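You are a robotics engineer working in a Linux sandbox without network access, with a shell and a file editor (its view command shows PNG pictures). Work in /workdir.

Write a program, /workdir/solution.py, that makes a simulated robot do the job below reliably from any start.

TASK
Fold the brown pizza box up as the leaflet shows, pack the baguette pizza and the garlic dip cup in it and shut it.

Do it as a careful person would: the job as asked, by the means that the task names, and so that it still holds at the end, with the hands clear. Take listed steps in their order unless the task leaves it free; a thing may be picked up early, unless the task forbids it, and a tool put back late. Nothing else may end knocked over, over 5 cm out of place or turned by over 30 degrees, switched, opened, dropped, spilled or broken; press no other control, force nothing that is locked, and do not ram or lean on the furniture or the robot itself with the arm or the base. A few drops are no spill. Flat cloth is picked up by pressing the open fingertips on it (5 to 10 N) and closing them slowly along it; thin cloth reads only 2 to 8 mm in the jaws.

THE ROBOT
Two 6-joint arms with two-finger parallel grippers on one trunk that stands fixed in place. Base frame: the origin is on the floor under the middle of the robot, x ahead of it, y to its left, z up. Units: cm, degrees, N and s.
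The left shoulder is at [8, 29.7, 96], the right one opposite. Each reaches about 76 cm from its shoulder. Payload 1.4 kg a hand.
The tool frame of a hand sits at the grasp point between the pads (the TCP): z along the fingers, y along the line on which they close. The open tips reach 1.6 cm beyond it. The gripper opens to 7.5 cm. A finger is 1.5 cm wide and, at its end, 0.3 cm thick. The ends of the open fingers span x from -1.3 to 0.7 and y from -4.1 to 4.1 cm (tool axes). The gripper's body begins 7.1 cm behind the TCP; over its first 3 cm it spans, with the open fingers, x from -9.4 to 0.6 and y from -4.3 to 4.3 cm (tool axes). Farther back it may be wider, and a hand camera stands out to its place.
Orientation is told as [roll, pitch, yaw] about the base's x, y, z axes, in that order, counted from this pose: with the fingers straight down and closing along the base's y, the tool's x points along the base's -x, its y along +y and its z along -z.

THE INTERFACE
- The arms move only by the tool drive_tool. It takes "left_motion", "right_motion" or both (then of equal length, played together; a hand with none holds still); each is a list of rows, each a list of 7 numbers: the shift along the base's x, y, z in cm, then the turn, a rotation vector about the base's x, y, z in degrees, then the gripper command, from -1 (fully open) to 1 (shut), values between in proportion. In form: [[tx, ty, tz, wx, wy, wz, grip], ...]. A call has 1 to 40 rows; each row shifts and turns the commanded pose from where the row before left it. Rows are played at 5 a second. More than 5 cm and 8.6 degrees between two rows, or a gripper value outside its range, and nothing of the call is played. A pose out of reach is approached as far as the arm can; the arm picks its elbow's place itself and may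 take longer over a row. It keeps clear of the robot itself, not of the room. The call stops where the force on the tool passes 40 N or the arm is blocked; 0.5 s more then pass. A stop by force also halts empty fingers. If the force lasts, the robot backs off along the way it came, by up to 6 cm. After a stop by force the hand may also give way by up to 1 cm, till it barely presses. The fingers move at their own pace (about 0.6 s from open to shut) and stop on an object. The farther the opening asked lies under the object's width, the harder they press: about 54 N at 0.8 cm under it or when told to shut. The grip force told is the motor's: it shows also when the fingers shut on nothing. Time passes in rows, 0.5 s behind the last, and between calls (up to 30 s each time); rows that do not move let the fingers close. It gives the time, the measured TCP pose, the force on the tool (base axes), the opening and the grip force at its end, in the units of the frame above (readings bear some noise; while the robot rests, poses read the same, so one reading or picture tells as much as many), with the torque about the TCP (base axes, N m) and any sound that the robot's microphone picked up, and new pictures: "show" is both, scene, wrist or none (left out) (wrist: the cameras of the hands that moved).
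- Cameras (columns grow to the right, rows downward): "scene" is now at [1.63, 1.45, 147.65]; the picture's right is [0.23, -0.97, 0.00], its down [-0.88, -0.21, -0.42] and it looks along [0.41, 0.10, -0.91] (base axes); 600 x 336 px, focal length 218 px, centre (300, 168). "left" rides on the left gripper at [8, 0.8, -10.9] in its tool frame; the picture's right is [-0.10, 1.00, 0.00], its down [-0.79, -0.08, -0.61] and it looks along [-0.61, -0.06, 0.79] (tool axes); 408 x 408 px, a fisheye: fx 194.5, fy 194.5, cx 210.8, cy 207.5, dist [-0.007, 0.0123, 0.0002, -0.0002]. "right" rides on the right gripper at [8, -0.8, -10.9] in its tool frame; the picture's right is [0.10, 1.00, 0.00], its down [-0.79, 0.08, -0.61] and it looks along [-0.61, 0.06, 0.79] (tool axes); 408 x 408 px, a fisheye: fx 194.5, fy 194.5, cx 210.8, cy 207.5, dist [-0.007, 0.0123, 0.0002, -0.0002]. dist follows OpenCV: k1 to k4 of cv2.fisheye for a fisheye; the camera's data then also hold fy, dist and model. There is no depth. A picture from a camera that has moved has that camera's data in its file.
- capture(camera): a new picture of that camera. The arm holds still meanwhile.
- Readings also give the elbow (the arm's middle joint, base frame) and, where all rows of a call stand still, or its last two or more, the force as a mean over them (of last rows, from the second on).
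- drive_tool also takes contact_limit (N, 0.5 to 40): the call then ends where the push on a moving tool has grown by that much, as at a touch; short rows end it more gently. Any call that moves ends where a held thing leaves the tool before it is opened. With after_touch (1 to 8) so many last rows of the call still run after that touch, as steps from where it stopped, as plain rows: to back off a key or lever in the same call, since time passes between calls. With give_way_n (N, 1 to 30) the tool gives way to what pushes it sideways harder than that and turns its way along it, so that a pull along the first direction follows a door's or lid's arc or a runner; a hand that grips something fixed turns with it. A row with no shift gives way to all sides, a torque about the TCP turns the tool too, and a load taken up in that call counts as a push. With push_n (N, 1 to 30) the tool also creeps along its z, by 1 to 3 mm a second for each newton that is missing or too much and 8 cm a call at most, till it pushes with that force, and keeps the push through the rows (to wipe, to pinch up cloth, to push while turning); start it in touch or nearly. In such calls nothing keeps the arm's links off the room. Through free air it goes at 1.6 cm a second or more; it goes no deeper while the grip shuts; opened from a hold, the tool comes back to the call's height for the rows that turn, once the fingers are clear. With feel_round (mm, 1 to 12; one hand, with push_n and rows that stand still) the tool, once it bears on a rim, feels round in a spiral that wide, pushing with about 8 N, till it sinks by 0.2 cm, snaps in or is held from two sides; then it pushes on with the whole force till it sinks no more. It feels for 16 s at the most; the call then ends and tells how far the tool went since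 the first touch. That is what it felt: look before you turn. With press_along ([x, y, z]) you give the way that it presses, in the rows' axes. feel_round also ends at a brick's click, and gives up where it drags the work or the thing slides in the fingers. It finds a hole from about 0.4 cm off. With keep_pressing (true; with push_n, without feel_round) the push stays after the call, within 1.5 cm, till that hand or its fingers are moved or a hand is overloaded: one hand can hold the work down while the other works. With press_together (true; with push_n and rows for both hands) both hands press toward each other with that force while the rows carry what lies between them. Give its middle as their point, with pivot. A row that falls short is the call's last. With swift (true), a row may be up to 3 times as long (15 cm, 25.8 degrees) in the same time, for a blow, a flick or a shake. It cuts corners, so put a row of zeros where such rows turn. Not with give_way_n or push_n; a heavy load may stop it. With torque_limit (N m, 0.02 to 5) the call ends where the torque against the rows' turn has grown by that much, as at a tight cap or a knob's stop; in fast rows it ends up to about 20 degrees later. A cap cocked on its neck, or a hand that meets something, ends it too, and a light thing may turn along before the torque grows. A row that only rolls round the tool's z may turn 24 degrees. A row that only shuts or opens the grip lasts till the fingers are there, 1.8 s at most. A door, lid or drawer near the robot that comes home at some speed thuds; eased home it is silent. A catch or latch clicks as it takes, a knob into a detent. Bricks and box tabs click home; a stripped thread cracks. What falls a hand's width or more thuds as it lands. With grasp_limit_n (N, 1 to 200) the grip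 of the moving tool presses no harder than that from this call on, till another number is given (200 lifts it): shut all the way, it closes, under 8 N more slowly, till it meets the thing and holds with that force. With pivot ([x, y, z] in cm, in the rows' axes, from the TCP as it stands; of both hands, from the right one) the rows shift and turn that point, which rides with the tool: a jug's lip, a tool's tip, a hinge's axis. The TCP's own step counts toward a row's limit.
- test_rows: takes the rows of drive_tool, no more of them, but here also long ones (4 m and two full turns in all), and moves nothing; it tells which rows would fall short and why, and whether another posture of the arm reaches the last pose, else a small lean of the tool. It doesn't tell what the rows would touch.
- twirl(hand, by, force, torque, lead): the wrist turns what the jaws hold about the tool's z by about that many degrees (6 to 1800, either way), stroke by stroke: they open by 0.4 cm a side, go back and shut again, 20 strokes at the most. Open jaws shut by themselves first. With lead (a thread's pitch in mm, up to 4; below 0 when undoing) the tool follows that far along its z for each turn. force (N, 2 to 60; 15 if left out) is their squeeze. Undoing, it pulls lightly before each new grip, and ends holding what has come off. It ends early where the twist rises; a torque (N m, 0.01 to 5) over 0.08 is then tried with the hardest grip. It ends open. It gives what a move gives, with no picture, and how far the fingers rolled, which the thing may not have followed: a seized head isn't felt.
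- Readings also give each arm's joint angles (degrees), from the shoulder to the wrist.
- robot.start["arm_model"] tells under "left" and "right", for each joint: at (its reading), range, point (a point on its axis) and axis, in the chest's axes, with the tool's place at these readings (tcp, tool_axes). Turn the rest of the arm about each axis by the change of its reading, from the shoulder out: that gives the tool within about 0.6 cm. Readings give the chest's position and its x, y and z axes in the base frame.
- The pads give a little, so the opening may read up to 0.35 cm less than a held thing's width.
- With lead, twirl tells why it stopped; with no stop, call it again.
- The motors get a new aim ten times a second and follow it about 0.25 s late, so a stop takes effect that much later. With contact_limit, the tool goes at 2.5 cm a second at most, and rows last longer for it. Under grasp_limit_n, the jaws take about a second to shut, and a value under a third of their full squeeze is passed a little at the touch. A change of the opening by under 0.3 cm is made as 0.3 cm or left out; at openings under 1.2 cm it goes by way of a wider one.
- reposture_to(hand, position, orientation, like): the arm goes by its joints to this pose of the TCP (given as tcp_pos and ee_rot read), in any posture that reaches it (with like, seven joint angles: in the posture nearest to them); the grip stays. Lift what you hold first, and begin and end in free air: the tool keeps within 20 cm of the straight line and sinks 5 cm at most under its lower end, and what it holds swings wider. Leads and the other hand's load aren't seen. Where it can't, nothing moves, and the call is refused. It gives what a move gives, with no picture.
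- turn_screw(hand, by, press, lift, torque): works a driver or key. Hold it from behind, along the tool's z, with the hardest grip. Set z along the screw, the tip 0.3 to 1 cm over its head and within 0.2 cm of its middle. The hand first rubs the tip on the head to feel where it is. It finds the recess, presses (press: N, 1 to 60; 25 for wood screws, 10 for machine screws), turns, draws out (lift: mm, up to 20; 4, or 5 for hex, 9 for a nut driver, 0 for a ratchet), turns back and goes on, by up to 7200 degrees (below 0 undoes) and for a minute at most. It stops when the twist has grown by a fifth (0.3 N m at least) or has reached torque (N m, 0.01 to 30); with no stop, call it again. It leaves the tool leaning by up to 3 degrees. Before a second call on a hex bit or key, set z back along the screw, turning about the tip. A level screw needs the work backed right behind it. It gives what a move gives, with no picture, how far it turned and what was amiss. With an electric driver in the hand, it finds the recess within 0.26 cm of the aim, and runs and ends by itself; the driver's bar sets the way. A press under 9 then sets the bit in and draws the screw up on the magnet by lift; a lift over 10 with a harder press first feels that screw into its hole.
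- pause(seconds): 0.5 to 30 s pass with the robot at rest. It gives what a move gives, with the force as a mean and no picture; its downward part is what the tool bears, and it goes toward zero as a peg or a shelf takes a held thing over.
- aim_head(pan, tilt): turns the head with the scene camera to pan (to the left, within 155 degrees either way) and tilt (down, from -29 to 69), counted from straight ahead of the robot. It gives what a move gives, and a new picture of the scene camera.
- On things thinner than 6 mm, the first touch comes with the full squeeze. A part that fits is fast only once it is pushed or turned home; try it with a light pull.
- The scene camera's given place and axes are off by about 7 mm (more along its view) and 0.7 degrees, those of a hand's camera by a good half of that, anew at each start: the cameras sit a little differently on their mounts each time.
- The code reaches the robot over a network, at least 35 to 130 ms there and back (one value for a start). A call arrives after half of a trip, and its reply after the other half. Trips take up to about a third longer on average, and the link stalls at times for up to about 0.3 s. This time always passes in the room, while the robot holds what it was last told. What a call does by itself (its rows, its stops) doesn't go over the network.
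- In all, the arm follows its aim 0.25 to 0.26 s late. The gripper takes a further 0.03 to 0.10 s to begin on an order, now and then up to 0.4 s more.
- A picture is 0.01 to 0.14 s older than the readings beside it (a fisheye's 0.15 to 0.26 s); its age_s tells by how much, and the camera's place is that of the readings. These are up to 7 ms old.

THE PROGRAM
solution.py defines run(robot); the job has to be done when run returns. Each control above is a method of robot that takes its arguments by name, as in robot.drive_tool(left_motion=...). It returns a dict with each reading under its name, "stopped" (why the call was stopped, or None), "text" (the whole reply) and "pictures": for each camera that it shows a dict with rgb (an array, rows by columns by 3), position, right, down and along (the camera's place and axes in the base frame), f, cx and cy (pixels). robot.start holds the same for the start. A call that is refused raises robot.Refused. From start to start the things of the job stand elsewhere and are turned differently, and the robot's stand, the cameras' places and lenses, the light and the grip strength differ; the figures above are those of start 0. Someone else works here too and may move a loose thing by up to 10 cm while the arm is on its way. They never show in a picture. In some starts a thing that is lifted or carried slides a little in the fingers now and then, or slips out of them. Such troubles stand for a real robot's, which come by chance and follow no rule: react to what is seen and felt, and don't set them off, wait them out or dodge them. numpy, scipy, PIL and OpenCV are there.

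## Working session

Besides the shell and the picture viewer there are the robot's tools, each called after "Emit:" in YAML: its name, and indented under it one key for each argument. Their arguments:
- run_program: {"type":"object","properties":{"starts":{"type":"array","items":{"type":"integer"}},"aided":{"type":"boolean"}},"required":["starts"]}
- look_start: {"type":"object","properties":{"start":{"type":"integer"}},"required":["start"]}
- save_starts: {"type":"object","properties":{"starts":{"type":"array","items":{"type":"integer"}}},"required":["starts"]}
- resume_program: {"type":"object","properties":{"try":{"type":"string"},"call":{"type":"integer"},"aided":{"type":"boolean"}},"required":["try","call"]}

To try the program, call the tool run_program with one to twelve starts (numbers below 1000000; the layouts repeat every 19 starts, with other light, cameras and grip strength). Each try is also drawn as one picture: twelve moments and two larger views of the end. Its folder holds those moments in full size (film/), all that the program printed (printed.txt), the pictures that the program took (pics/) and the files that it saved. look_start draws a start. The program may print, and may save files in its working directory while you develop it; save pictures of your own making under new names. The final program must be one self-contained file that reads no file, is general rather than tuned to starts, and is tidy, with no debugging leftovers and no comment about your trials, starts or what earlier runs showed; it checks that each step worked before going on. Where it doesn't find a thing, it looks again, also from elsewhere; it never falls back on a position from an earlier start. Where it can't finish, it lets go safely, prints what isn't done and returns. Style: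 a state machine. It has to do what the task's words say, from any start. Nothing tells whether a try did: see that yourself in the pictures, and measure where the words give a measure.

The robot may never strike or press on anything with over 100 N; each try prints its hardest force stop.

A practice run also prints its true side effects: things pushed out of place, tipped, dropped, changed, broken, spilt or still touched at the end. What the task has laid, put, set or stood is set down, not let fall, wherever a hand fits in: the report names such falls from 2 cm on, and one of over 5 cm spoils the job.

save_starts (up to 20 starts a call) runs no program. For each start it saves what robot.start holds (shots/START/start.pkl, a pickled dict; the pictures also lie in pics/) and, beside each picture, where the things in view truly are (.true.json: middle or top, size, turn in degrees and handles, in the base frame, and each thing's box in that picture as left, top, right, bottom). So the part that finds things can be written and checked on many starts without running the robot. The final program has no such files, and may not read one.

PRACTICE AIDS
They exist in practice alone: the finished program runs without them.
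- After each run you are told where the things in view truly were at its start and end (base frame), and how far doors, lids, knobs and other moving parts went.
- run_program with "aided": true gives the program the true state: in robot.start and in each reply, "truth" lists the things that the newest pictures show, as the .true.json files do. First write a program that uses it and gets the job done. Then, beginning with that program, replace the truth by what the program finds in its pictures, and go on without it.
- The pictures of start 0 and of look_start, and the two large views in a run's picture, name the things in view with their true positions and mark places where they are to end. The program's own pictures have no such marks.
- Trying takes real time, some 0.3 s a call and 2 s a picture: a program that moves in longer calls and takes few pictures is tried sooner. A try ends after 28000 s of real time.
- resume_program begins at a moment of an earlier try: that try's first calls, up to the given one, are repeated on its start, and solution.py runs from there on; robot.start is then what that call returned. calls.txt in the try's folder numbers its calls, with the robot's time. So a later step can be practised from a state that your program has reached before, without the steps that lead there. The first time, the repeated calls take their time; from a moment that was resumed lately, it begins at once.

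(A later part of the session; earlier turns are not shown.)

Emit:
run_program:
  starts: [137,138,139,140,141,142,143,144,145,146,147,148]

```text
start 137: the program ran to its end; ended at 1559 s after 585 calls; force stops 0; side effects: none; picture: runs/102_start137/film.png
truly, at the start (base frame, cm): brown pizza box middle [43.2, 31.5, 74.1], turned 9.0 degrees; baguette pizza middle [40.6, -1.4, 75.3], turned 18.0 degrees; brown pizza box inside top [43.1, 31.7, 74.3], turned 9.0 degrees; garlic dip cup middle [59.2, -0.4, 75.4], turned -167.0 degrees; brown pizza box left side middle [32.1, 29.7, 74.1], turned to 0.0 degrees (shut 90.0, open 0.0); brown pizza box left back ear middle [30.2, 41.2, 74.1], turned to 0.0 degrees (shut 90.0, open 0.0); brown pizza box left front ear middle [34.1, 17.9, 74.1], turned to -0.0 degrees (shut 90.0, open 0.0); brown pizza box back wall middle [41.2, 43.1, 74.1], turned to -0.0 degrees (shut 90.0, open 0.0); brown pizza box front wall middle [45.1, 20.0, 74.1], turned to -0.0 degrees (shut 90.0, open 0.0); brown pizza box wall top middle [45.5, 17.5, 74.1], turned to 0.0 degrees (shut 90.0, open 0.0); brown pizza box inner wall middle [45.9, 15.1, 74.1], turned to 0.0 degrees (shut 90.0, open 0.0); brown pizza box right side middle [54.2, 33.4, 74.1], turned to 0.0 degrees (shut 90.0, open 0.0); brown pizza box left lid wing middle [29.2, 52.8, 74.1], turned to 0.0 degrees (shut 90.0, open 0.0); brown pizza box right back ear middle [52.3, 44.9, 74.1], turned to 0.0 degrees (shut 90.0, open 0.0); brown pizza box right front ear middle [56.2, 21.6, 74.1], turned to -0.0 degrees (shut 90.0, open 0.0); brown pizza box lid middle [39.4, 54.2, 74.1], turned to 0.0 degrees (shut 90.0, open 0.0)
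truly, at the end (base frame, cm): brown pizza box middle [41.0, 12.8, 74.1], turned 6.0 degrees; brown pizza box inside top [41.0, 13.0, 74.3], turned 6.0 degrees; brown pizza box left back ear middle [33.5, 21.3, 76.3], turned to 90.6 degrees (shut 90.0, open 0.0); brown pizza box back wall middle [40.0, 22.4, 76.3], turned to 87.8 degrees (shut 90.0, open 0.0)
truly, parts that move: brown pizza box left side turns from 90 (shut) to 0 (open) degrees: 0 at the start, 0 to 147.4 on the way, 89.5 at the end; brown pizza box left back ear turns from 90 (shut) to 0 (open) degrees: 0 at the start, -30.7 to 171.9 on the way, 90.6 at the end; brown pizza box left front ear turns from 90 (shut) to 0 (open) degrees: -0 at the start, -30.8 to 147.8 on the way, 89.5 at the end; brown pizza box back wall turns from 90 (shut) to 0 (open) degrees: -0 at the start, -0 to 90.6 on the way, 87.8 at the end; brown pizza box front wall turns from 90 (shut) to 0 (open) degrees: -0 at the start, -0.1 to 91 on the way, 89.4 at the end; brown pizza box wall top turns from 90 (shut) to 0 (open) degrees: 0 at the start, 0 to 97.9 on the way, 82.6 at the end; brown pizza box inner wall turns from 90 (shut) to 0 (open) degrees: 0 at the start, 0 to 108.8 on the way, 96.4 at the end; brown pizza box right side turns from 90 (shut) to 0 (open) degrees: 0 at the start, 0 to 151.7 on the way, 89.6 at the end
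The box is folded, packed and shut.

start 138: the program ran to its end; ended at 1618 s after 586 calls; force stops 0; side effects: none; picture: runs/102_start138/film.png
truly, at the start (base frame, cm): brown pizza box middle [47.3, 13.3, 74.1], turned -17.0 degrees; baguette pizza middle [43.9, -8.4, 75.3], turned 144.0 degrees; brown pizza box inside top [47.4, 13.5, 74.3], turned -17.0 degrees; garlic dip cup middle [64.3, -4.7, 75.4], turned 177.0 degrees; brown pizza box left side middle [36.6, 16.6, 74.1], turned to 0.0 degrees (shut 90.0, open 0.0); brown pizza box left front ear middle [33.1, 5.2, 74.1], turned to 0.0 degrees (shut 90.0, open 0.0); brown pizza box left back ear middle [40.0, 27.7, 74.1], turned to 0.0 degrees (shut 90.0, open 0.0); brown pizza box front wall middle [43.9, 2.1, 74.1], turned to -0.0 degrees (shut 90.0, open 0.0); brown pizza box back wall middle [50.7, 24.6, 74.1], turned to -0.0 degrees (shut 90.0, open 0.0); brown pizza box wall top middle [43.2, -0.3, 74.1], turned to -0.0 degrees (shut 90.0, open 0.0); brown pizza box inner wall middle [42.5, -2.6, 74.1], turned to -0.0 degrees (shut 90.0, open 0.0); brown pizza box left lid wing middle [44.2, 38.5, 74.1], turned to 0.0 degrees (shut 90.0, open 0.0); brown pizza box right side middle [58.1, 10.1, 74.1], turned to 0.0 degrees (shut 90.0, open 0.0); brown pizza box lid middle [54.0, 35.3, 74.1], turned to 0.0 degrees (shut 90.0, open 0.0); brown pizza box right front ear middle [54.6, -1.3, 74.1], turned to -0.0 degrees (shut 90.0, open 0.0); brown pizza box right back ear middle [61.4, 21.3, 74.1], turned to 0.0 degrees (shut 90.0, open 0.0)
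truly, at the end (base frame, cm): brown pizza box inside top [42.1, 13.1, 74.3], turned 3.0 degrees; brown pizza box back wall middle [41.5, 22.5, 76.3], turned to 87.8 degrees (shut 90.0, open 0.0)
truly, parts that move: brown pizza box left side turns from 90 (shut) to 0 (open) degrees: 0 at the start, 0 to 144.8 on the way, 89.5 at the end; brown pizza box left front ear turns from 90 (shut) to 0 (open) degrees: 0 at the start, -24.4 to 156.7 on the way, 89.5 at the end; brown pizza box left back ear turns from 90 (shut) to 0 (open) degrees: 0 at the start, -24.4 to 168.5 on the way, 90.6 at the end; brown pizza box front wall turns from 90 (shut) to 0 (open) degrees: -0 at the start, -0.1 to 90.8 on the way, 89.4 at the end; brown pizza box back wall turns from 90 (shut) to 0 (open) degrees: -0 at the start, -0 to 90.7 on the way, 87.8 at the end; brown pizza box wall top turns from 90 (shut) to 0 (open) degrees: -0 at the start, -0 to 98.1 on the way, 81.3 at the end; brown pizza box inner wall turns from 90 (shut) to 0 (open) degrees: -0 at the start, -0 to 109.6 on the way, 97.6 at the end; brown pizza box left lid wing turns from 90 (shut) to 0 (open) degrees: 0 at the start, -0.8 to 149.9 on the way, 88.6 at the end
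make_room: the baguette is not in the fingers
The box is folded, packed and shut.

start 139: the program ran to its end; ended at 1611 s after 599 calls; force stops 1, the hardest at 40 N; side effects: none; picture: runs/102_start139/film.png
truly, at the start (base frame, cm): brown pizza box middle [42.1, 22.4, 74.1], turned 25.0 degrees; baguette pizza middle [37.0, -10.3, 75.3], turned 50.0 degrees; brown pizza box inside top [42.1, 22.6, 74.3], turned 25.0 degrees; garlic dip cup middle [60.5, -10.5, 75.4], turned -176.0 degrees; brown pizza box left side middle [32.0, 17.7, 74.1], turned to 0.0 degrees (shut 90.0, open 0.0); brown pizza box left back ear middle [27.1, 28.3, 74.1], turned to 0.0 degrees (shut 90.0, open 0.0); brown pizza box back wall middle [37.2, 33.1, 74.1], turned to -0.0 degrees (shut 90.0, open 0.0); brown pizza box left front ear middle [37.0, 6.9, 74.1], turned to 0.0 degrees (shut 90.0, open 0.0); brown pizza box front wall middle [47.1, 11.8, 74.1], turned to -0.0 degrees (shut 90.0, open 0.0); brown pizza box left lid wing middle [23.1, 39.2, 74.1], turned to 0.0 degrees (shut 90.0, open 0.0); brown pizza box wall top middle [48.1, 9.5, 74.1], turned to 0.0 degrees (shut 90.0, open 0.0); brown pizza box right side middle [52.3, 27.1, 74.1], turned to 0.0 degrees (shut 90.0, open 0.0); brown pizza box lid middle [32.5, 43.2, 74.1], turned to 0.0 degrees (shut 90.0, open 0.0); brown pizza box right back ear middle [47.4, 37.7, 74.1], turned to 0.0 degrees (shut 90.0, open 0.0); brown pizza box inner wall middle [49.1, 7.3, 74.1], turned to 0.0 degrees (shut 90.0, open 0.0); brown pizza box right front ear middle [57.3, 16.3, 74.1], turned to -0.0 degrees (shut 90.0, open 0.0)
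truly, at the end (base frame, cm): brown pizza box middle [41.2, 12.9, 74.1], turned 6.0 degrees; brown pizza box inside top [41.1, 13.1, 74.3], turned 6.0 degrees; brown pizza box left back ear middle [33.6, 21.3, 76.3], turned to 91.7 degrees (shut 90.0, open 0.0); brown pizza box back wall middle [40.1, 22.5, 76.3], turned to 88.7 degrees (shut 90.0, open 0.0)
truly, parts that move: brown pizza box left side turns from 90 (shut) to 0 (open) degrees: 0 at the start, 0 to 146.7 on the way, 89.4 at the end; brown pizza box left back ear turns from 90 (shut) to 0 (open) degrees: 0 at the start, -28.1 to 165.1 on the way, 91.7 at the end; brown pizza box back wall turns from 90 (shut) to 0 (open) degrees: -0 at the start, -0 to 90.6 on the way, 88.7 at the end; brown pizza box left front ear turns from 90 (shut) to 0 (open) degrees: 0 at the start, -28.1 to 153.7 on the way, 90.9 at the end; brown pizza box front wall turns from 90 (shut) to 0 (open) degrees: -0 at the start, -0.1 to 90.9 on the way, 89.4 at the end; brown pizza box left lid wing turns from 90 (shut) to 0 (open) degrees: 0 at the start, 0 to 151 on the way, 88.7 at the end; brown pizza box wall top turns from 90 (shut) to 0 (open) degrees: 0 at the start, 0 to 97.1 on the way, 82.5 at the end; brown pizza box right side turns from 90 (shut) to 0 (open) degrees: 0 at the start, 0 to 146.6 on the way, 89.4 at the end
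The box is folded, packed and shut.

start 140: the program ran to its end; ended at 1569 s after 557 calls; force stops 0; side effects: none; picture: runs/102_start140/film.png
truly, at the start (base frame, cm): brown pizza box middle [40.7, 20.2, 74.1], turned 25.0 degrees; baguette pizza middle [38.6, -3.0, 75.3], turned 3.0 degrees; brown pizza box inside top [40.6, 20.4, 74.3], turned 25.0 degrees; garlic dip cup middle [39.2, -15.0, 75.4], turned -1.0 degrees; brown pizza box left side middle [30.5, 15.5, 74.1], turned to 0.0 degrees (shut 90.0, open 0.0); brown pizza box left back ear middle [25.6, 26.1, 74.1], turned to 0.0 degrees (shut 90.0, open 0.0); brown pizza box back wall middle [35.8, 30.9, 74.1], turned to -0.0 degrees (shut 90.0, open 0.0); brown pizza box left front ear middle [35.5, 4.7, 74.1], turned to -0.0 degrees (shut 90.0, open 0.0); brown pizza box front wall middle [45.6, 9.6, 74.1], turned to -0.0 degrees (shut 90.0, open 0.0); brown pizza box right side middle [50.9, 24.9, 74.1], turned to 0.0 degrees (shut 90.0, open 0.0); brown pizza box right back ear middle [46.0, 35.5, 74.1], turned to 0.0 degrees (shut 90.0, open 0.0); brown pizza box left lid wing middle [21.6, 37.0, 74.1], turned to 0.0 degrees (shut 90.0, open 0.0); brown pizza box wall top middle [46.6, 7.3, 74.1], turned to 0.0 degrees (shut 90.0, open 0.0); brown pizza box lid middle [31.1, 41.0, 74.1], turned to 0.0 degrees (shut 90.0, open 0.0); brown pizza box inner wall middle [47.6, 5.1, 74.1], turned to 0.0 degrees (shut 90.0, open 0.0); brown pizza box right front ear middle [55.8, 14.0, 74.1], turned to -0.0 degrees (shut 90.0, open 0.0)
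truly, at the end (base frame, cm): brown pizza box middle [41.4, 11.9, 74.1], turned 6.0 degrees; brown pizza box inside top [41.4, 12.1, 74.3], turned 6.0 degrees; brown pizza box left back ear middle [33.9, 20.4, 76.3], turned to 91.1 degrees (shut 90.0, open 0.0); brown pizza box back wall middle [40.5, 21.5, 76.3], turned to 88.1 degrees (shut 90.0, open 0.0)
truly, parts that move: brown pizza box left side turns from 90 (shut) to 0 (open) degrees: 0 at the start, 0 to 145.2 on the way, 89.4 at the end; brown pizza box left back ear turns from 90 (shut) to 0 (open) degrees: 0 at the start, -25.4 to 171.1 on the way, 91.1 at the end; brown pizza box back wall turns from 90 (shut) to 0 (open) degrees: -0 at the start, -0 to 90.6 on the way, 88.1 at the end; brown pizza box left front ear turns from 90 (shut) to 0 (open) degrees: -0 at the start, -25.4 to 151.9 on the way, 89.5 at the end; brown pizza box front wall turns from 90 (shut) to 0 (open) degrees: -0 at the start, -0.1 to 90.9 on the way, 89.4 at the end; brown pizza box right side turns from 90 (shut) to 0 (open) degrees: 0 at the start, 0 to 150.4 on the way, 89.7 at the end; brown pizza box right back ear turns from 90 (shut) to 0 (open) degrees: 0 at the start, -43.7 to 161.7 on the way, 89.4 at the end; brown pizza box left lid wing turns from 90 (shut) to 0 (open) degrees: 0 at the start, -0.3 to 150.3 on the way, 88.5 at the end
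The box is folded, packed and shut.

start 141: the program ran to its end; ended at 2015 s after 766 calls; force stops 1, the hardest at 52 N; side effects: none; picture: runs/102_start141/film.png
truly, at the start (base frame, cm): brown pizza box middle [39.1, -6.2, 74.1], turned 11.0 degrees; baguette pizza middle [56.2, -26.1, 75.3], turned 13.0 degrees; brown pizza box inside top [39.1, -6.0, 74.3], turned 11.0 degrees; garlic dip cup middle [60.8, -9.1, 75.4], turned 71.0 degrees; brown pizza box left back ear middle [25.9, 3.2, 74.1], turned to 0.0 degrees (shut 90.0, open 0.0); brown pizza box left lid wing middle [24.7, 14.7, 74.1], turned to 0.0 degrees (shut 90.0, open 0.0); brown pizza box back wall middle [36.9, 5.3, 74.1], turned to -0.0 degrees (shut 90.0, open 0.0); brown pizza box left side middle [28.1, -8.3, 74.1], turned to 0.0 degrees (shut 90.0, open 0.0); brown pizza box lid middle [34.8, 16.3, 74.1], turned to 0.0 degrees (shut 90.0, open 0.0); brown pizza box left front ear middle [30.3, -20.0, 74.1], turned to -0.0 degrees (shut 90.0, open 0.0); brown pizza box right back ear middle [47.9, 7.3, 74.1], turned to 0.0 degrees (shut 90.0, open 0.0); brown pizza box inner wall middle [42.2, -22.6, 74.1], turned to 0.0 degrees (shut 90.0, open 0.0); brown pizza box wall top middle [41.7, -20.2, 74.1], turned to 0.0 degrees (shut 90.0, open 0.0); brown pizza box right lid wing middle [44.9, 18.5, 74.1], turned to 0.0 degrees (shut 90.0, open 0.0); brown pizza box lid flap middle [32.8, 26.9, 74.1], turned to 0.0 degrees (shut 90.0, open 0.0); brown pizza box front wall middle [41.3, -17.7, 74.1], turned to -0.0 degrees (shut 90.0, open 0.0)
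truly, at the end (base frame, cm): brown pizza box inside top [41.1, 6.1, 74.3], turned 5.0 degrees
truly, parts that move: brown pizza box left back ear turns from 90 (shut) to 0 (open) degrees: 0 at the start, -26.8 to 171.9 on the way, 91.5 at the end; brown pizza box left lid wing turns from 90 (shut) to 0 (open) degrees: 0 at the start, 0 to 150.8 on the way, 88.6 at the end; brown pizza box back wall turns from 90 (shut) to 0 (open) degrees: -0 at the start, -0.1 to 90.6 on the way, 88.4 at the end; brown pizza box left side turns from 90 (shut) to 0 (open) degrees: 0 at the start, 0 to 145.9 on the way, 89.5 at the end; brown pizza box lid turns from 90 (shut) to 0 (open) degrees: 0 at the start, -0.1 to 93.7 on the way, 93.7 at the end; brown pizza box left front ear turns from 90 (shut) to 0 (open) degrees: -0 at the start, -26.9 to 150.5 on the way, 89.5 at the end; brown pizza box right back ear turns from 90 (shut) to 0 (open) degrees: 0 at the start, -27.9 to 157 on the way, 91.3 at the end; brown pizza box inner wall turns from 90 (shut) to 0 (open) degrees: 0 at the start, 0 to 121.5 on the way, 100.6 at the end
roll_front: the tabs do not click
roll_front: the tabs do not click
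The box is folded, packed and shut.

start 142: the program ran to its end; ended at 1601 s after 578 calls; force stops 0; side effects: none; picture: runs/102_start142/film.png
truly, at the start (base frame, cm): brown pizza box middle [43.5, 11.6, 74.1], turned -3.0 degrees; baguette pizza middle [38.4, -13.2, 75.3], turned -17.0 degrees; brown pizza box inside top [43.5, 11.7, 74.3], turned -3.0 degrees; garlic dip cup middle [60.5, -10.7, 75.4], turned 27.0 degrees; brown pizza box left lid wing middle [34.4, 35.2, 74.1], turned to 0.0 degrees (shut 90.0, open 0.0); brown pizza box left front ear middle [31.8, 0.2, 74.1], turned to -0.0 degrees (shut 90.0, open 0.0); brown pizza box inner wall middle [42.8, -5.1, 74.1], turned to 0.0 degrees (shut 90.0, open 0.0); brown pizza box wall top middle [42.9, -2.6, 74.1], turned to 0.0 degrees (shut 90.0, open 0.0); brown pizza box lid flap middle [45.1, 45.2, 74.1], turned to 0.0 degrees (shut 90.0, open 0.0); brown pizza box front wall middle [43.0, -0.1, 74.1], turned to -0.0 degrees (shut 90.0, open 0.0); brown pizza box lid middle [44.6, 34.5, 74.1], turned to 0.0 degrees (shut 90.0, open 0.0); brown pizza box left back ear middle [32.9, 23.7, 74.1], turned to 0.0 degrees (shut 90.0, open 0.0); brown pizza box left side middle [32.3, 12.1, 74.1], turned to 0.0 degrees (shut 90.0, open 0.0); brown pizza box back wall middle [44.1, 23.3, 74.1], turned to -0.0 degrees (shut 90.0, open 0.0); brown pizza box right front ear middle [54.2, -0.9, 74.1], turned to -0.0 degrees (shut 90.0, open 0.0); brown pizza box right lid wing middle [54.9, 34.3, 74.1], turned to 0.0 degrees (shut 90.0, open 0.0)
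truly, at the end (base frame, cm): brown pizza box inside top [42.4, 12.2, 74.3], turned 4.0 degrees; brown pizza box left back ear middle [35.2, 20.8, 76.3], turned to 91.5 degrees (shut 90.0, open 0.0); brown pizza box back wall middle [41.8, 21.7, 76.3], turned to 88.4 degrees (shut 90.0, open 0.0)
truly, parts that move: brown pizza box left lid wing turns from 90 (shut) to 0 (open) degrees: 0 at the start, 0 to 150.9 on the way, 88.7 at the end; brown pizza box left front ear turns from 90 (shut) to 0 (open) degrees: -0 at the start, -28.4 to 155.6 on the way, 89.5 at the end; brown pizza box inner wall turns from 90 (shut) to 0 (open) degrees: 0 at the start, -1.3 to 108.6 on the way, 96.3 at the end; brown pizza box wall top turns from 90 (shut) to 0 (open) degrees: 0 at the start, 0 to 98.2 on the way, 82.6 at the end; brown pizza box lid flap turns from 90 (shut) to 0 (open) degrees: 0 at the start, -10 to 121.9 on the way, 86.2 at the end; brown pizza box front wall turns from 90 (shut) to 0 (open) degrees: -0 at the start, -0.1 to 90.6 on the way, 89.4 at the end; brown pizza box lid turns from 90 (shut) to 0 (open) degrees: 0 at the start, -0.7 to 93.7 on the way, 93.7 at the end; brown pizza box left back ear turns from 90 (shut) to 0 (open) degrees: 0 at the start, -29 to 172 on the way, 91.5 at the end
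make_room: the baguette has been moved
The box is folded, packed and shut.

start 143: the program ran to its end; ended at 1698 s after 630 calls; force stops 0; side effects: none; picture: runs/102_start143/film.png
truly, at the start (base frame, cm): brown pizza box middle [34.5, 10.6, 74.1], turned -26.0 degrees; baguette pizza middle [28.2, -17.6, 75.3], turned -13.0 degrees; brown pizza box inside top [34.5, 10.8, 74.3], turned -26.0 degrees; garlic dip cup middle [45.2, -21.9, 75.4], turned 39.0 degrees; brown pizza box left side middle [24.4, 15.6, 74.1], turned to 0.0 degrees (shut 90.0, open 0.0); brown pizza box left back ear middle [29.7, 26.0, 74.1], turned to 0.0 degrees (shut 90.0, open 0.0); brown pizza box back wall middle [39.7, 21.1, 74.1], turned to -0.0 degrees (shut 90.0, open 0.0); brown pizza box front wall middle [29.2, 0.1, 74.1], turned to -0.0 degrees (shut 90.0, open 0.0); brown pizza box left front ear middle [19.1, 4.9, 74.1], turned to -0.0 degrees (shut 90.0, open 0.0); brown pizza box right side middle [44.5, 5.6, 74.1], turned to 0.0 degrees (shut 90.0, open 0.0); brown pizza box wall top middle [28.1, -2.1, 74.1], turned to 0.0 degrees (shut 90.0, open 0.0); brown pizza box right back ear middle [49.7, 16.1, 74.1], turned to 0.0 degrees (shut 90.0, open 0.0); brown pizza box inner wall middle [27.0, -4.3, 74.1], turned to 0.0 degrees (shut 90.0, open 0.0); brown pizza box left lid wing middle [35.6, 36.0, 74.1], turned to 0.0 degrees (shut 90.0, open 0.0); brown pizza box lid middle [44.7, 31.1, 74.1], turned to 0.0 degrees (shut 90.0, open 0.0); brown pizza box right front ear middle [39.2, -5.1, 74.1], turned to -0.0 degrees (shut 90.0, open 0.0)
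truly, at the end (base frame, cm): brown pizza box middle [42.4, 10.6, 74.1], turned 4.0 degrees; brown pizza box inside top [42.4, 10.8, 74.3], turned 4.0 degrees; brown pizza box left back ear middle [35.1, 19.3, 76.3], turned to 90.5 degrees (shut 90.0, open 0.0); folded green t-shirt middle [39.1, 80.8, 76.9], turned -89.0 degrees; brown pizza box back wall middle [41.7, 20.2, 76.3], turned to 87.7 degrees (shut 90.0, open 0.0)
truly, parts that move: brown pizza box left side turns from 90 (shut) to 0 (open) degrees: 0 at the start, 0 to 148.4 on the way, 89.4 at the end; brown pizza box left back ear turns from 90 (shut) to 0 (open) degrees: 0 at the start, -35.4 to 171.4 on the way, 90.5 at the end; brown pizza box back wall turns from 90 (shut) to 0 (open) degrees: -0 at the start, -0 to 90.6 on the way, 87.7 at the end; brown pizza box front wall turns from 90 (shut) to 0 (open) degrees: -0 at the start, -0.1 to 90.7 on the way, 89.4 at the end; brown pizza box left front ear turns from 90 (shut) to 0 (open) degrees: -0 at the start, -35.5 to 152.2 on the way, 89.5 at the end; brown pizza box right side turns from 90 (shut) to 0 (open) degrees: 0 at the start, 0 to 151.7 on the way, 89.5 at the end; brown pizza box wall top turns from 90 (shut) to 0 (open) degrees: 0 at the start, 0 to 97.6 on the way, 81.5 at the end; brown pizza box right back ear turns from 90 (shut) to 0 (open) degrees: 0 at the start, -48.6 to 161.2 on the way, 89.4 at the end
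The box is folded, packed and shut.

start 144: the program ran to its end; ended at 1586 s after 608 calls; force stops 0; side effects: none; picture: runs/102_start144/film.png
truly, at the start (base frame, cm): brown pizza box middle [39.0, 11.8, 74.1], turned -16.0 degrees; baguette pizza middle [40.6, -14.3, 75.3], turned 107.0 degrees; brown pizza box inside top [39.1, 12.0, 74.3], turned -16.0 degrees; garlic dip cup middle [65.2, -0.2, 75.4], turned -2.0 degrees; brown pizza box inner wall middle [34.5, -4.2, 74.1], turned to 0.0 degrees (shut 90.0, open 0.0); brown pizza box wall top middle [35.1, -1.8, 74.1], turned to 0.0 degrees (shut 90.0, open 0.0); brown pizza box left back ear middle [31.5, 26.1, 74.1], turned to 0.0 degrees (shut 90.0, open 0.0); brown pizza box left side middle [28.2, 14.9, 74.1], turned to 0.0 degrees (shut 90.0, open 0.0); brown pizza box front wall middle [35.8, 0.6, 74.1], turned to -0.0 degrees (shut 90.0, open 0.0); brown pizza box back wall middle [42.2, 23.1, 74.1], turned to -0.0 degrees (shut 90.0, open 0.0); brown pizza box left front ear middle [25.0, 3.4, 74.1], turned to -0.0 degrees (shut 90.0, open 0.0); brown pizza box right front ear middle [46.5, -2.7, 74.1], turned to -0.0 degrees (shut 90.0, open 0.0); brown pizza box left lid wing middle [35.5, 37.0, 74.1], turned to 0.0 degrees (shut 90.0, open 0.0); brown pizza box lid middle [45.3, 33.9, 74.1], turned to 0.0 degrees (shut 90.0, open 0.0); brown pizza box right back ear middle [53.0, 20.0, 74.1], turned to 0.0 degrees (shut 90.0, open 0.0); brown pizza box right side middle [49.8, 8.8, 74.1], turned to 0.0 degrees (shut 90.0, open 0.0)
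truly, at the end (base frame, cm): brown pizza box inside top [39.2, 9.0, 74.3], turned 16.0 degrees; brown pizza box back wall middle [36.6, 18.2, 76.3], turned to 87.4 degrees (shut 90.0, open 0.0); brown pizza box left back ear middle [30.4, 16.0, 76.3], turned to 89.4 degrees (shut 90.0, open 0.0)
truly, parts that move: brown pizza box inner wall turns from 90 (shut) to 0 (open) degrees: 0 at the start, 0 to 108.2 on the way, 97.4 at the end; brown pizza box wall top turns from 90 (shut) to 0 (open) degrees: 0 at the start, 0 to 97.8 on the way, 81.5 at the end; brown pizza box left back ear turns from 90 (shut) to 0 (open) degrees: 0 at the start, -52.6 to 157.8 on the way, 89.4 at the end; brown pizza box left side turns from 90 (shut) to 0 (open) degrees: 0 at the start, 0 to 152.8 on the way, 90 at the end; brown pizza box front wall turns from 90 (shut) to 0 (open) degrees: -0 at the start, -0.1 to 90.8 on the way, 89.4 at the end; brown pizza box back wall turns from 90 (shut) to 0 (open) degrees: -0 at the start, -0 to 90.6 on the way, 87.4 at the end; brown pizza box left front ear turns from 90 (shut) to 0 (open) degrees: -0 at the start, -52.7 to 157.6 on the way, 89.6 at the end; brown pizza box right front ear turns from 90 (shut) to 0 (open) degrees: -0 at the start, -33.8 to 148.6 on the way, 89.5 at the end
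The box is folded, packed and shut.

start 145: the program ran to its end; ended at 956 s after 374 calls; force stops 1, the hardest at 40 N; side effects: none; picture: runs/102_start145/film.png
truly, at the start (base frame, cm): brown pizza box middle [48.6, 17.3, 74.1], turned -16.0 degrees; baguette pizza middle [46.9, -7.4, 75.3], turned -160.0 degrees; brown pizza box inside top [48.7, 17.5, 74.3], turned -16.0 degrees; garlic dip cup middle [65.4, 2.3, 75.4], turned 54.0 degrees; brown pizza box left lid wing middle [45.1, 42.5, 74.1], turned to 0.0 degrees (shut 90.0, open 0.0); brown pizza box left back ear middle [41.0, 31.6, 74.1], turned to 0.0 degrees (shut 90.0, open 0.0); brown pizza box left side middle [37.8, 20.4, 74.1], turned to 0.0 degrees (shut 90.0, open 0.0); brown pizza box lid middle [54.9, 39.4, 74.1], turned to 0.0 degrees (shut 90.0, open 0.0); brown pizza box lid flap middle [57.8, 49.7, 74.1], turned to 0.0 degrees (shut 90.0, open 0.0); brown pizza box back wall middle [51.8, 28.6, 74.1], turned to -0.0 degrees (shut 90.0, open 0.0)
truly, at the end (base frame, cm): brown pizza box middle [45.7, 17.3, 74.2], turned -2.0 degrees; baguette pizza middle [48.6, -13.7, 75.3], turned -179.0 degrees; brown pizza box inside top [45.7, 17.5, 74.3], turned -2.0 degrees; garlic dip cup middle [69.5, 6.9, 75.4], turned 50.0 degrees; brown pizza box wall top middle [45.4, 8.0, 78.5], turned to 81.0 degrees (shut 90.0, open 0.0); brown pizza box inner wall middle [45.4, 8.4, 76.4], turned to 98.0 degrees (shut 90.0, open 0.0); brown pizza box front wall middle [45.4, 7.7, 76.3], turned to 89.4 degrees (shut 90.0, open 0.0); brown pizza box right side middle [54.8, 17.0, 76.3], turned to 89.8 degrees (shut 90.0, open 0.0); brown pizza box left side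 middle [36.6, 17.6, 76.3], turned to 89.3 degrees (shut 90.0, open 0.0); brown pizza box right back ear middle [52.7, 26.4, 76.3], turned to 87.7 degrees (shut 90.0, open 0.0); brown pizza box left back ear middle [39.4, 26.5, 76.3], turned to 94.7 degrees (shut 90.0, open 0.0); brown pizza box back wall middle [46.1, 29.0, 74.1], turned to -0.0 degrees (shut 90.0, open 0.0); brown pizza box lid middle [46.5, 40.2, 74.1], turned to 0.0 degrees (shut 90.0, open 0.0); brown pizza box right lid wing middle [56.8, 40.1, 74.2], turned to 0.0 degrees (shut 90.0, open 0.0); leaflet middle [86.6, 14.0, 87.3], turned -99.0 degrees; brown pizza box left lid wing middle [36.3, 40.9, 74.2], turned to 0.0 degrees (shut 90.0, open 0.0)
truly, parts that move: brown pizza box left lid wing turns from 90 (shut) to 0 (open) degrees: 0 at the start, 0 to 0 on the way, 0 at the end; brown pizza box left back ear turns from 90 (shut) to 0 (open) degrees: 0 at the start, -40.2 to 171.2 on the way, 94.7 at the end; brown pizza box left side turns from 90 (shut) to 0 (open) degrees: 0 at the start, 0 to 149.5 on the way, 89.3 at the end; brown pizza box lid turns from 90 (shut) to 0 (open) degrees: 0 at the start, -0.1 to 0 on the way, 0 at the end; brown pizza box lid flap turns from 90 (shut) to 0 (open) degrees: 0 at the start, 0 to 0 on the way, 0 at the end; brown pizza box back wall turns from 90 (shut) to 0 (open) degrees: -0 at the start, -0 to 0.1 on the way, -0 at the end; brown pizza box right back ear turns from 90 (shut) to 0 (open) degrees: 0 at the start, -44.5 to 158.9 on the way, 87.7 at the end; brown pizza box right side turns from 90 (shut) to 0 (open) degrees: 0 at the start, 0 to 151 on the way, 89.8 at the end
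raise_back: no free way for the right hand
raise_back: no free way for the right hand
raise_back: no free way for the right hand
raise_back: no free way for the right hand
raise_back: no free way for the right hand
raise_back: no free way for the right hand
raise_back: no free way for the right hand
raise_back: no free way for the right hand
Not done: raise_back, fold_lid, pack, shut

start 146: the program ran to its end; ended at 1538 s after 561 calls; force stops 0; side effects: none; picture: runs/102_start146/film.png
truly, at the start (base frame, cm): brown pizza box middle [43.5, 12.5, 74.1], turned 3.0 degrees; baguette pizza middle [39.5, -15.5, 75.3], turned 109.0 degrees; brown pizza box inside top [43.5, 12.6, 74.3], turned 3.0 degrees; garlic dip cup middle [62.0, -10.5, 75.4], turned 32.0 degrees; brown pizza box lid flap middle [41.8, 46.1, 74.1], turned to 0.0 degrees (shut 90.0, open 0.0); brown pizza box left lid wing middle [32.0, 35.1, 74.1], turned to 0.0 degrees (shut 90.0, open 0.0); brown pizza box lid middle [42.3, 35.4, 74.1], turned to 0.0 degrees (shut 90.0, open 0.0); brown pizza box right lid wing middle [52.5, 36.2, 74.1], turned to 0.0 degrees (shut 90.0, open 0.0); brown pizza box left front ear middle [32.9, 0.0, 74.1], turned to -0.0 degrees (shut 90.0, open 0.0); brown pizza box inner wall middle [44.4, -4.2, 74.1], turned to 0.0 degrees (shut 90.0, open 0.0); brown pizza box left back ear middle [31.7, 23.5, 74.1], turned to 0.0 degrees (shut 90.0, open 0.0); brown pizza box wall top middle [44.2, -1.7, 74.1], turned to 0.0 degrees (shut 90.0, open 0.0); brown pizza box back wall middle [42.9, 24.2, 74.1], turned to -0.0 degrees (shut 90.0, open 0.0); brown pizza box front wall middle [44.1, 0.8, 74.1], turned to -0.0 degrees (shut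 90.0, open 0.0); brown pizza box right back ear middle [54.1, 24.7, 74.1], turned to 0.0 degrees (shut 90.0, open 0.0); brown pizza box left side middle [32.3, 11.9, 74.1], turned to 0.0 degrees (shut 90.0, open 0.0)
truly, at the end (base frame, cm): brown pizza box inside top [41.1, 10.0, 74.3], turned 0.0 degrees; brown pizza box left back ear middle [34.4, 18.9, 76.3], turned to 91.7 degrees (shut 90.0, open 0.0); brown pizza box back wall middle [41.0, 19.4, 76.3], turned to 88.6 degrees (shut 90.0, open 0.0)
truly, parts that move: brown pizza box lid flap turns from 90 (shut) to 0 (open) degrees: 0 at the start, -6.4 to 121.5 on the way, 86.5 at the end; brown pizza box left lid wing turns from 90 (shut) to 0 (open) degrees: 0 at the start, -0.5 to 150.1 on the way, 88.3 at the end; brown pizza box lid turns from 90 (shut) to 0 (open) degrees: 0 at the start, -0.1 to 93.4 on the way, 93.4 at the end; brown pizza box right lid wing turns from 90 (shut) to 0 (open) degrees: 0 at the start, 0 to 150 on the way, 88.3 at the end; brown pizza box left front ear turns from 90 (shut) to 0 (open) degrees: -0 at the start, -27.9 to 153.7 on the way, 89.5 at the end; brown pizza box inner wall turns from 90 (shut) to 0 (open) degrees: 0 at the start, -0.1 to 108.9 on the way, 98.1 at the end; brown pizza box left back ear turns from 90 (shut) to 0 (open) degrees: 0 at the start, -27.9 to 166.4 on the way, 91.7 at the end; brown pizza box wall top turns from 90 (shut) to 0 (open) degrees: 0 at the start, 0 to 96.9 on the way, 80.8 at the end
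The box is folded, packed and shut.

start 147: the program ran to its end; ended at 1595 s after 583 calls; force stops 0; side effects: none; picture: runs/102_start147/film.png
truly, at the start (base frame, cm): brown pizza box middle [42.3, 7.5, 74.1], turned 5.0 degrees; baguette pizza middle [42.9, -18.7, 75.3], turned 151.0 degrees; brown pizza box inside top [42.3, 7.6, 74.3], turned 5.0 degrees; garlic dip cup middle [59.8, -13.9, 75.4], turned -13.0 degrees; brown pizza box left side middle [31.2, 6.5, 74.1], turned to 0.0 degrees (shut 90.0, open 0.0); brown pizza box left back ear middle [30.2, 18.1, 74.1], turned to 0.0 degrees (shut 90.0, open 0.0); brown pizza box back wall middle [41.3, 19.2, 74.1], turned to -0.0 degrees (shut 90.0, open 0.0); brown pizza box left front ear middle [32.2, -5.4, 74.1], turned to -0.0 degrees (shut 90.0, open 0.0); brown pizza box inner wall middle [43.8, -9.1, 74.1], turned to 0.0 degrees (shut 90.0, open 0.0); brown pizza box left lid wing middle [30.1, 29.7, 74.1], turned to 0.0 degrees (shut 90.0, open 0.0); brown pizza box wall top middle [43.6, -6.7, 74.1], turned to 0.0 degrees (shut 90.0, open 0.0); brown pizza box front wall middle [43.4, -4.2, 74.1], turned to -0.0 degrees (shut 90.0, open 0.0); brown pizza box lid middle [40.4, 30.3, 74.1], turned to 0.0 degrees (shut 90.0, open 0.0); brown pizza box right side middle [53.5, 8.4, 74.1], turned to 0.0 degrees (shut 90.0, open 0.0); brown pizza box right back ear middle [52.5, 20.1, 74.1], turned to 0.0 degrees (shut 90.0, open 0.0); brown pizza box right lid wing middle [50.6, 31.5, 74.1], turned to 0.0 degrees (shut 90.0, open 0.0)
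truly, at the end (base frame, cm): brown pizza box middle [44.2, 9.9, 74.1], turned 10.0 degrees; baguette pizza middle [42.9, -18.7, 75.3], turned 151.0 degrees; brown pizza box inside top [44.2, 10.1, 74.3], turned 10.0 degrees; garlic dip cup middle [59.8, -13.9, 75.4], turned -13.0 degrees; brown pizza box lid flap middle [40.2, 32.4, 92.9], turned to 64.6 degrees (shut 90.0, open 0.0); brown pizza box left lid wing middle [32.7, 25.3, 85.3], turned to 89.2 degrees (shut 90.0, open 0.0); brown pizza box lid middle [41.0, 27.9, 84.1], turned to 15.8 degrees (shut 90.0, open 0.0); brown pizza box right lid wing middle [49.7, 28.3, 85.3], turned to 88.4 degrees (shut 90.0, open 0.0); brown pizza box left back ear middle [36.0, 17.6, 76.3], turned to 94.8 degrees (shut 90.0, open 0.0); brown pizza box back wall middle [42.2, 21.0, 75.5], turned to 38.0 degrees (shut 90.0, open 0.0)
truly, parts that move: brown pizza box left side turns from 90 (shut) to 0 (open) degrees: 0 at the start, 0 to 146.9 on the way, 88.6 at the end; brown pizza box left back ear turns from 90 (shut) to 0 (open) degrees: 0 at the start, -28.9 to 171.9 on the way, 94.8 at the end; brown pizza box back wall turns from 90 (shut) to 0 (open) degrees: -0 at the start, -0 to 90.6 on the way, 38 at the end; brown pizza box left front ear turns from 90 (shut) to 0 (open) degrees: -0 at the start, -28.9 to 158.3 on the way, 89.5 at the end; brown pizza box inner wall turns from 90 (shut) to 0 (open) degrees: 0 at the start, -0.1 to 109.2 on the way, 98.9 at the end; brown pizza box left lid wing turns from 90 (shut) to 0 (open) degrees: 0 at the start, 0 to 150.8 on the way, 89.2 at the end; brown pizza box wall top turns from 90 (shut) to 0 (open) degrees: 0 at the start, 0 to 97.9 on the way, 80 at the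 end; brown pizza box front wall turns from 90 (shut) to 0 (open) degrees: -0 at the start, -0.1 to 90.7 on the way, 89.4 at the end
pack: no way to carry the baguette
pack: no way to carry the baguette
pack: no way to carry the baguette
pack: no way to carry the baguette
pack: no way to carry the baguette
pack: no way to carry the baguette
pack: no way to carry the baguette
pack: no way to carry the baguette
Not done: pack, shut

start 148: the program ran to its end; ended at 1860 s after 708 calls; force stops 2, the hardest at 40 N; side effects: none; picture: runs/102_start148/film.png
truly, at the start (base frame, cm): brown pizza box middle [38.2, 20.7, 74.1], turned 2.0 degrees; baguette pizza middle [28.8, -8.0, 75.3], turned -141.0 degrees; brown pizza box inside top [38.2, 20.9, 74.3], turned 2.0 degrees; garlic dip cup middle [46.4, -4.7, 75.4], turned -157.0 degrees; brown pizza box left side middle [27.0, 20.3, 74.1], turned to 0.0 degrees (shut 90.0, open 0.0); brown pizza box left back ear middle [26.5, 31.9, 74.1], turned to 0.0 degrees (shut 90.0, open 0.0); brown pizza box back wall middle [37.7, 32.4, 74.1], turned to -0.0 degrees (shut 90.0, open 0.0); brown pizza box left front ear middle [27.4, 8.3, 74.1], turned to -0.0 degrees (shut 90.0, open 0.0); brown pizza box front wall middle [38.6, 9.0, 74.1], turned to -0.0 degrees (shut 90.0, open 0.0); brown pizza box right side middle [49.4, 21.1, 74.1], turned to 0.0 degrees (shut 90.0, open 0.0); brown pizza box wall top middle [38.7, 6.5, 74.1], turned to 0.0 degrees (shut 90.0, open 0.0); brown pizza box right back ear middle [48.9, 32.8, 74.1], turned to 0.0 degrees (shut 90.0, open 0.0); brown pizza box inner wall middle [38.8, 4.1, 74.1], turned to 0.0 degrees (shut 90.0, open 0.0); brown pizza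 box left lid wing middle [27.0, 43.5, 74.1], turned to 0.0 degrees (shut 90.0, open 0.0); brown pizza box lid middle [37.3, 43.6, 74.1], turned to 0.0 degrees (shut 90.0, open 0.0); brown pizza box right front ear middle [49.8, 9.2, 74.1], turned to -0.0 degrees (shut 90.0, open 0.0)
truly, at the end (base frame, cm): brown pizza box inside top [42.0, 11.7, 74.3], turned 5.0 degrees; brown pizza box left back ear middle [34.6, 20.0, 76.3], turned to 91.8 degrees (shut 90.0, open 0.0); brown pizza box back wall middle [41.2, 21.1, 76.3], turned to 88.7 degrees (shut 90.0, open 0.0)
truly, parts that move: brown pizza box left side turns from 90 (shut) to 0 (open) degrees: 0 at the start, 0 to 146.8 on the way, 89.4 at the end; brown pizza box left back ear turns from 90 (shut) to 0 (open) degrees: 0 at the start, -28.2 to 172 on the way, 91.8 at the end; brown pizza box back wall turns from 90 (shut) to 0 (open) degrees: -0 at the start, -0.1 to 90.6 on the way, 88.7 at the end; brown pizza box left front ear turns from 90 (shut) to 0 (open) degrees: -0 at the start, -28.3 to 147.7 on the way, 89.5 at the end; brown pizza box front wall turns from 90 (shut) to 0 (open) degrees: -0 at the start, -0.1 to 91.1 on the way, 89.4 at the end; brown pizza box right side turns from 90 (shut) to 0 (open) degrees: 0 at the start, 0 to 151 on the way, 89.4 at the end; brown pizza box wall top turns from 90 (shut) to 0 (open) degrees: 0 at the start, 0 to 98 on the way, 81 at the end; brown pizza box right back ear turns from 90 (shut) to 0 (open) degrees: 0 at the start, -46 to 161.1 on the way, 89.4 at the end
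roll_front: the arms cannot reach for the next move
The box is folded, packed and shut.
```

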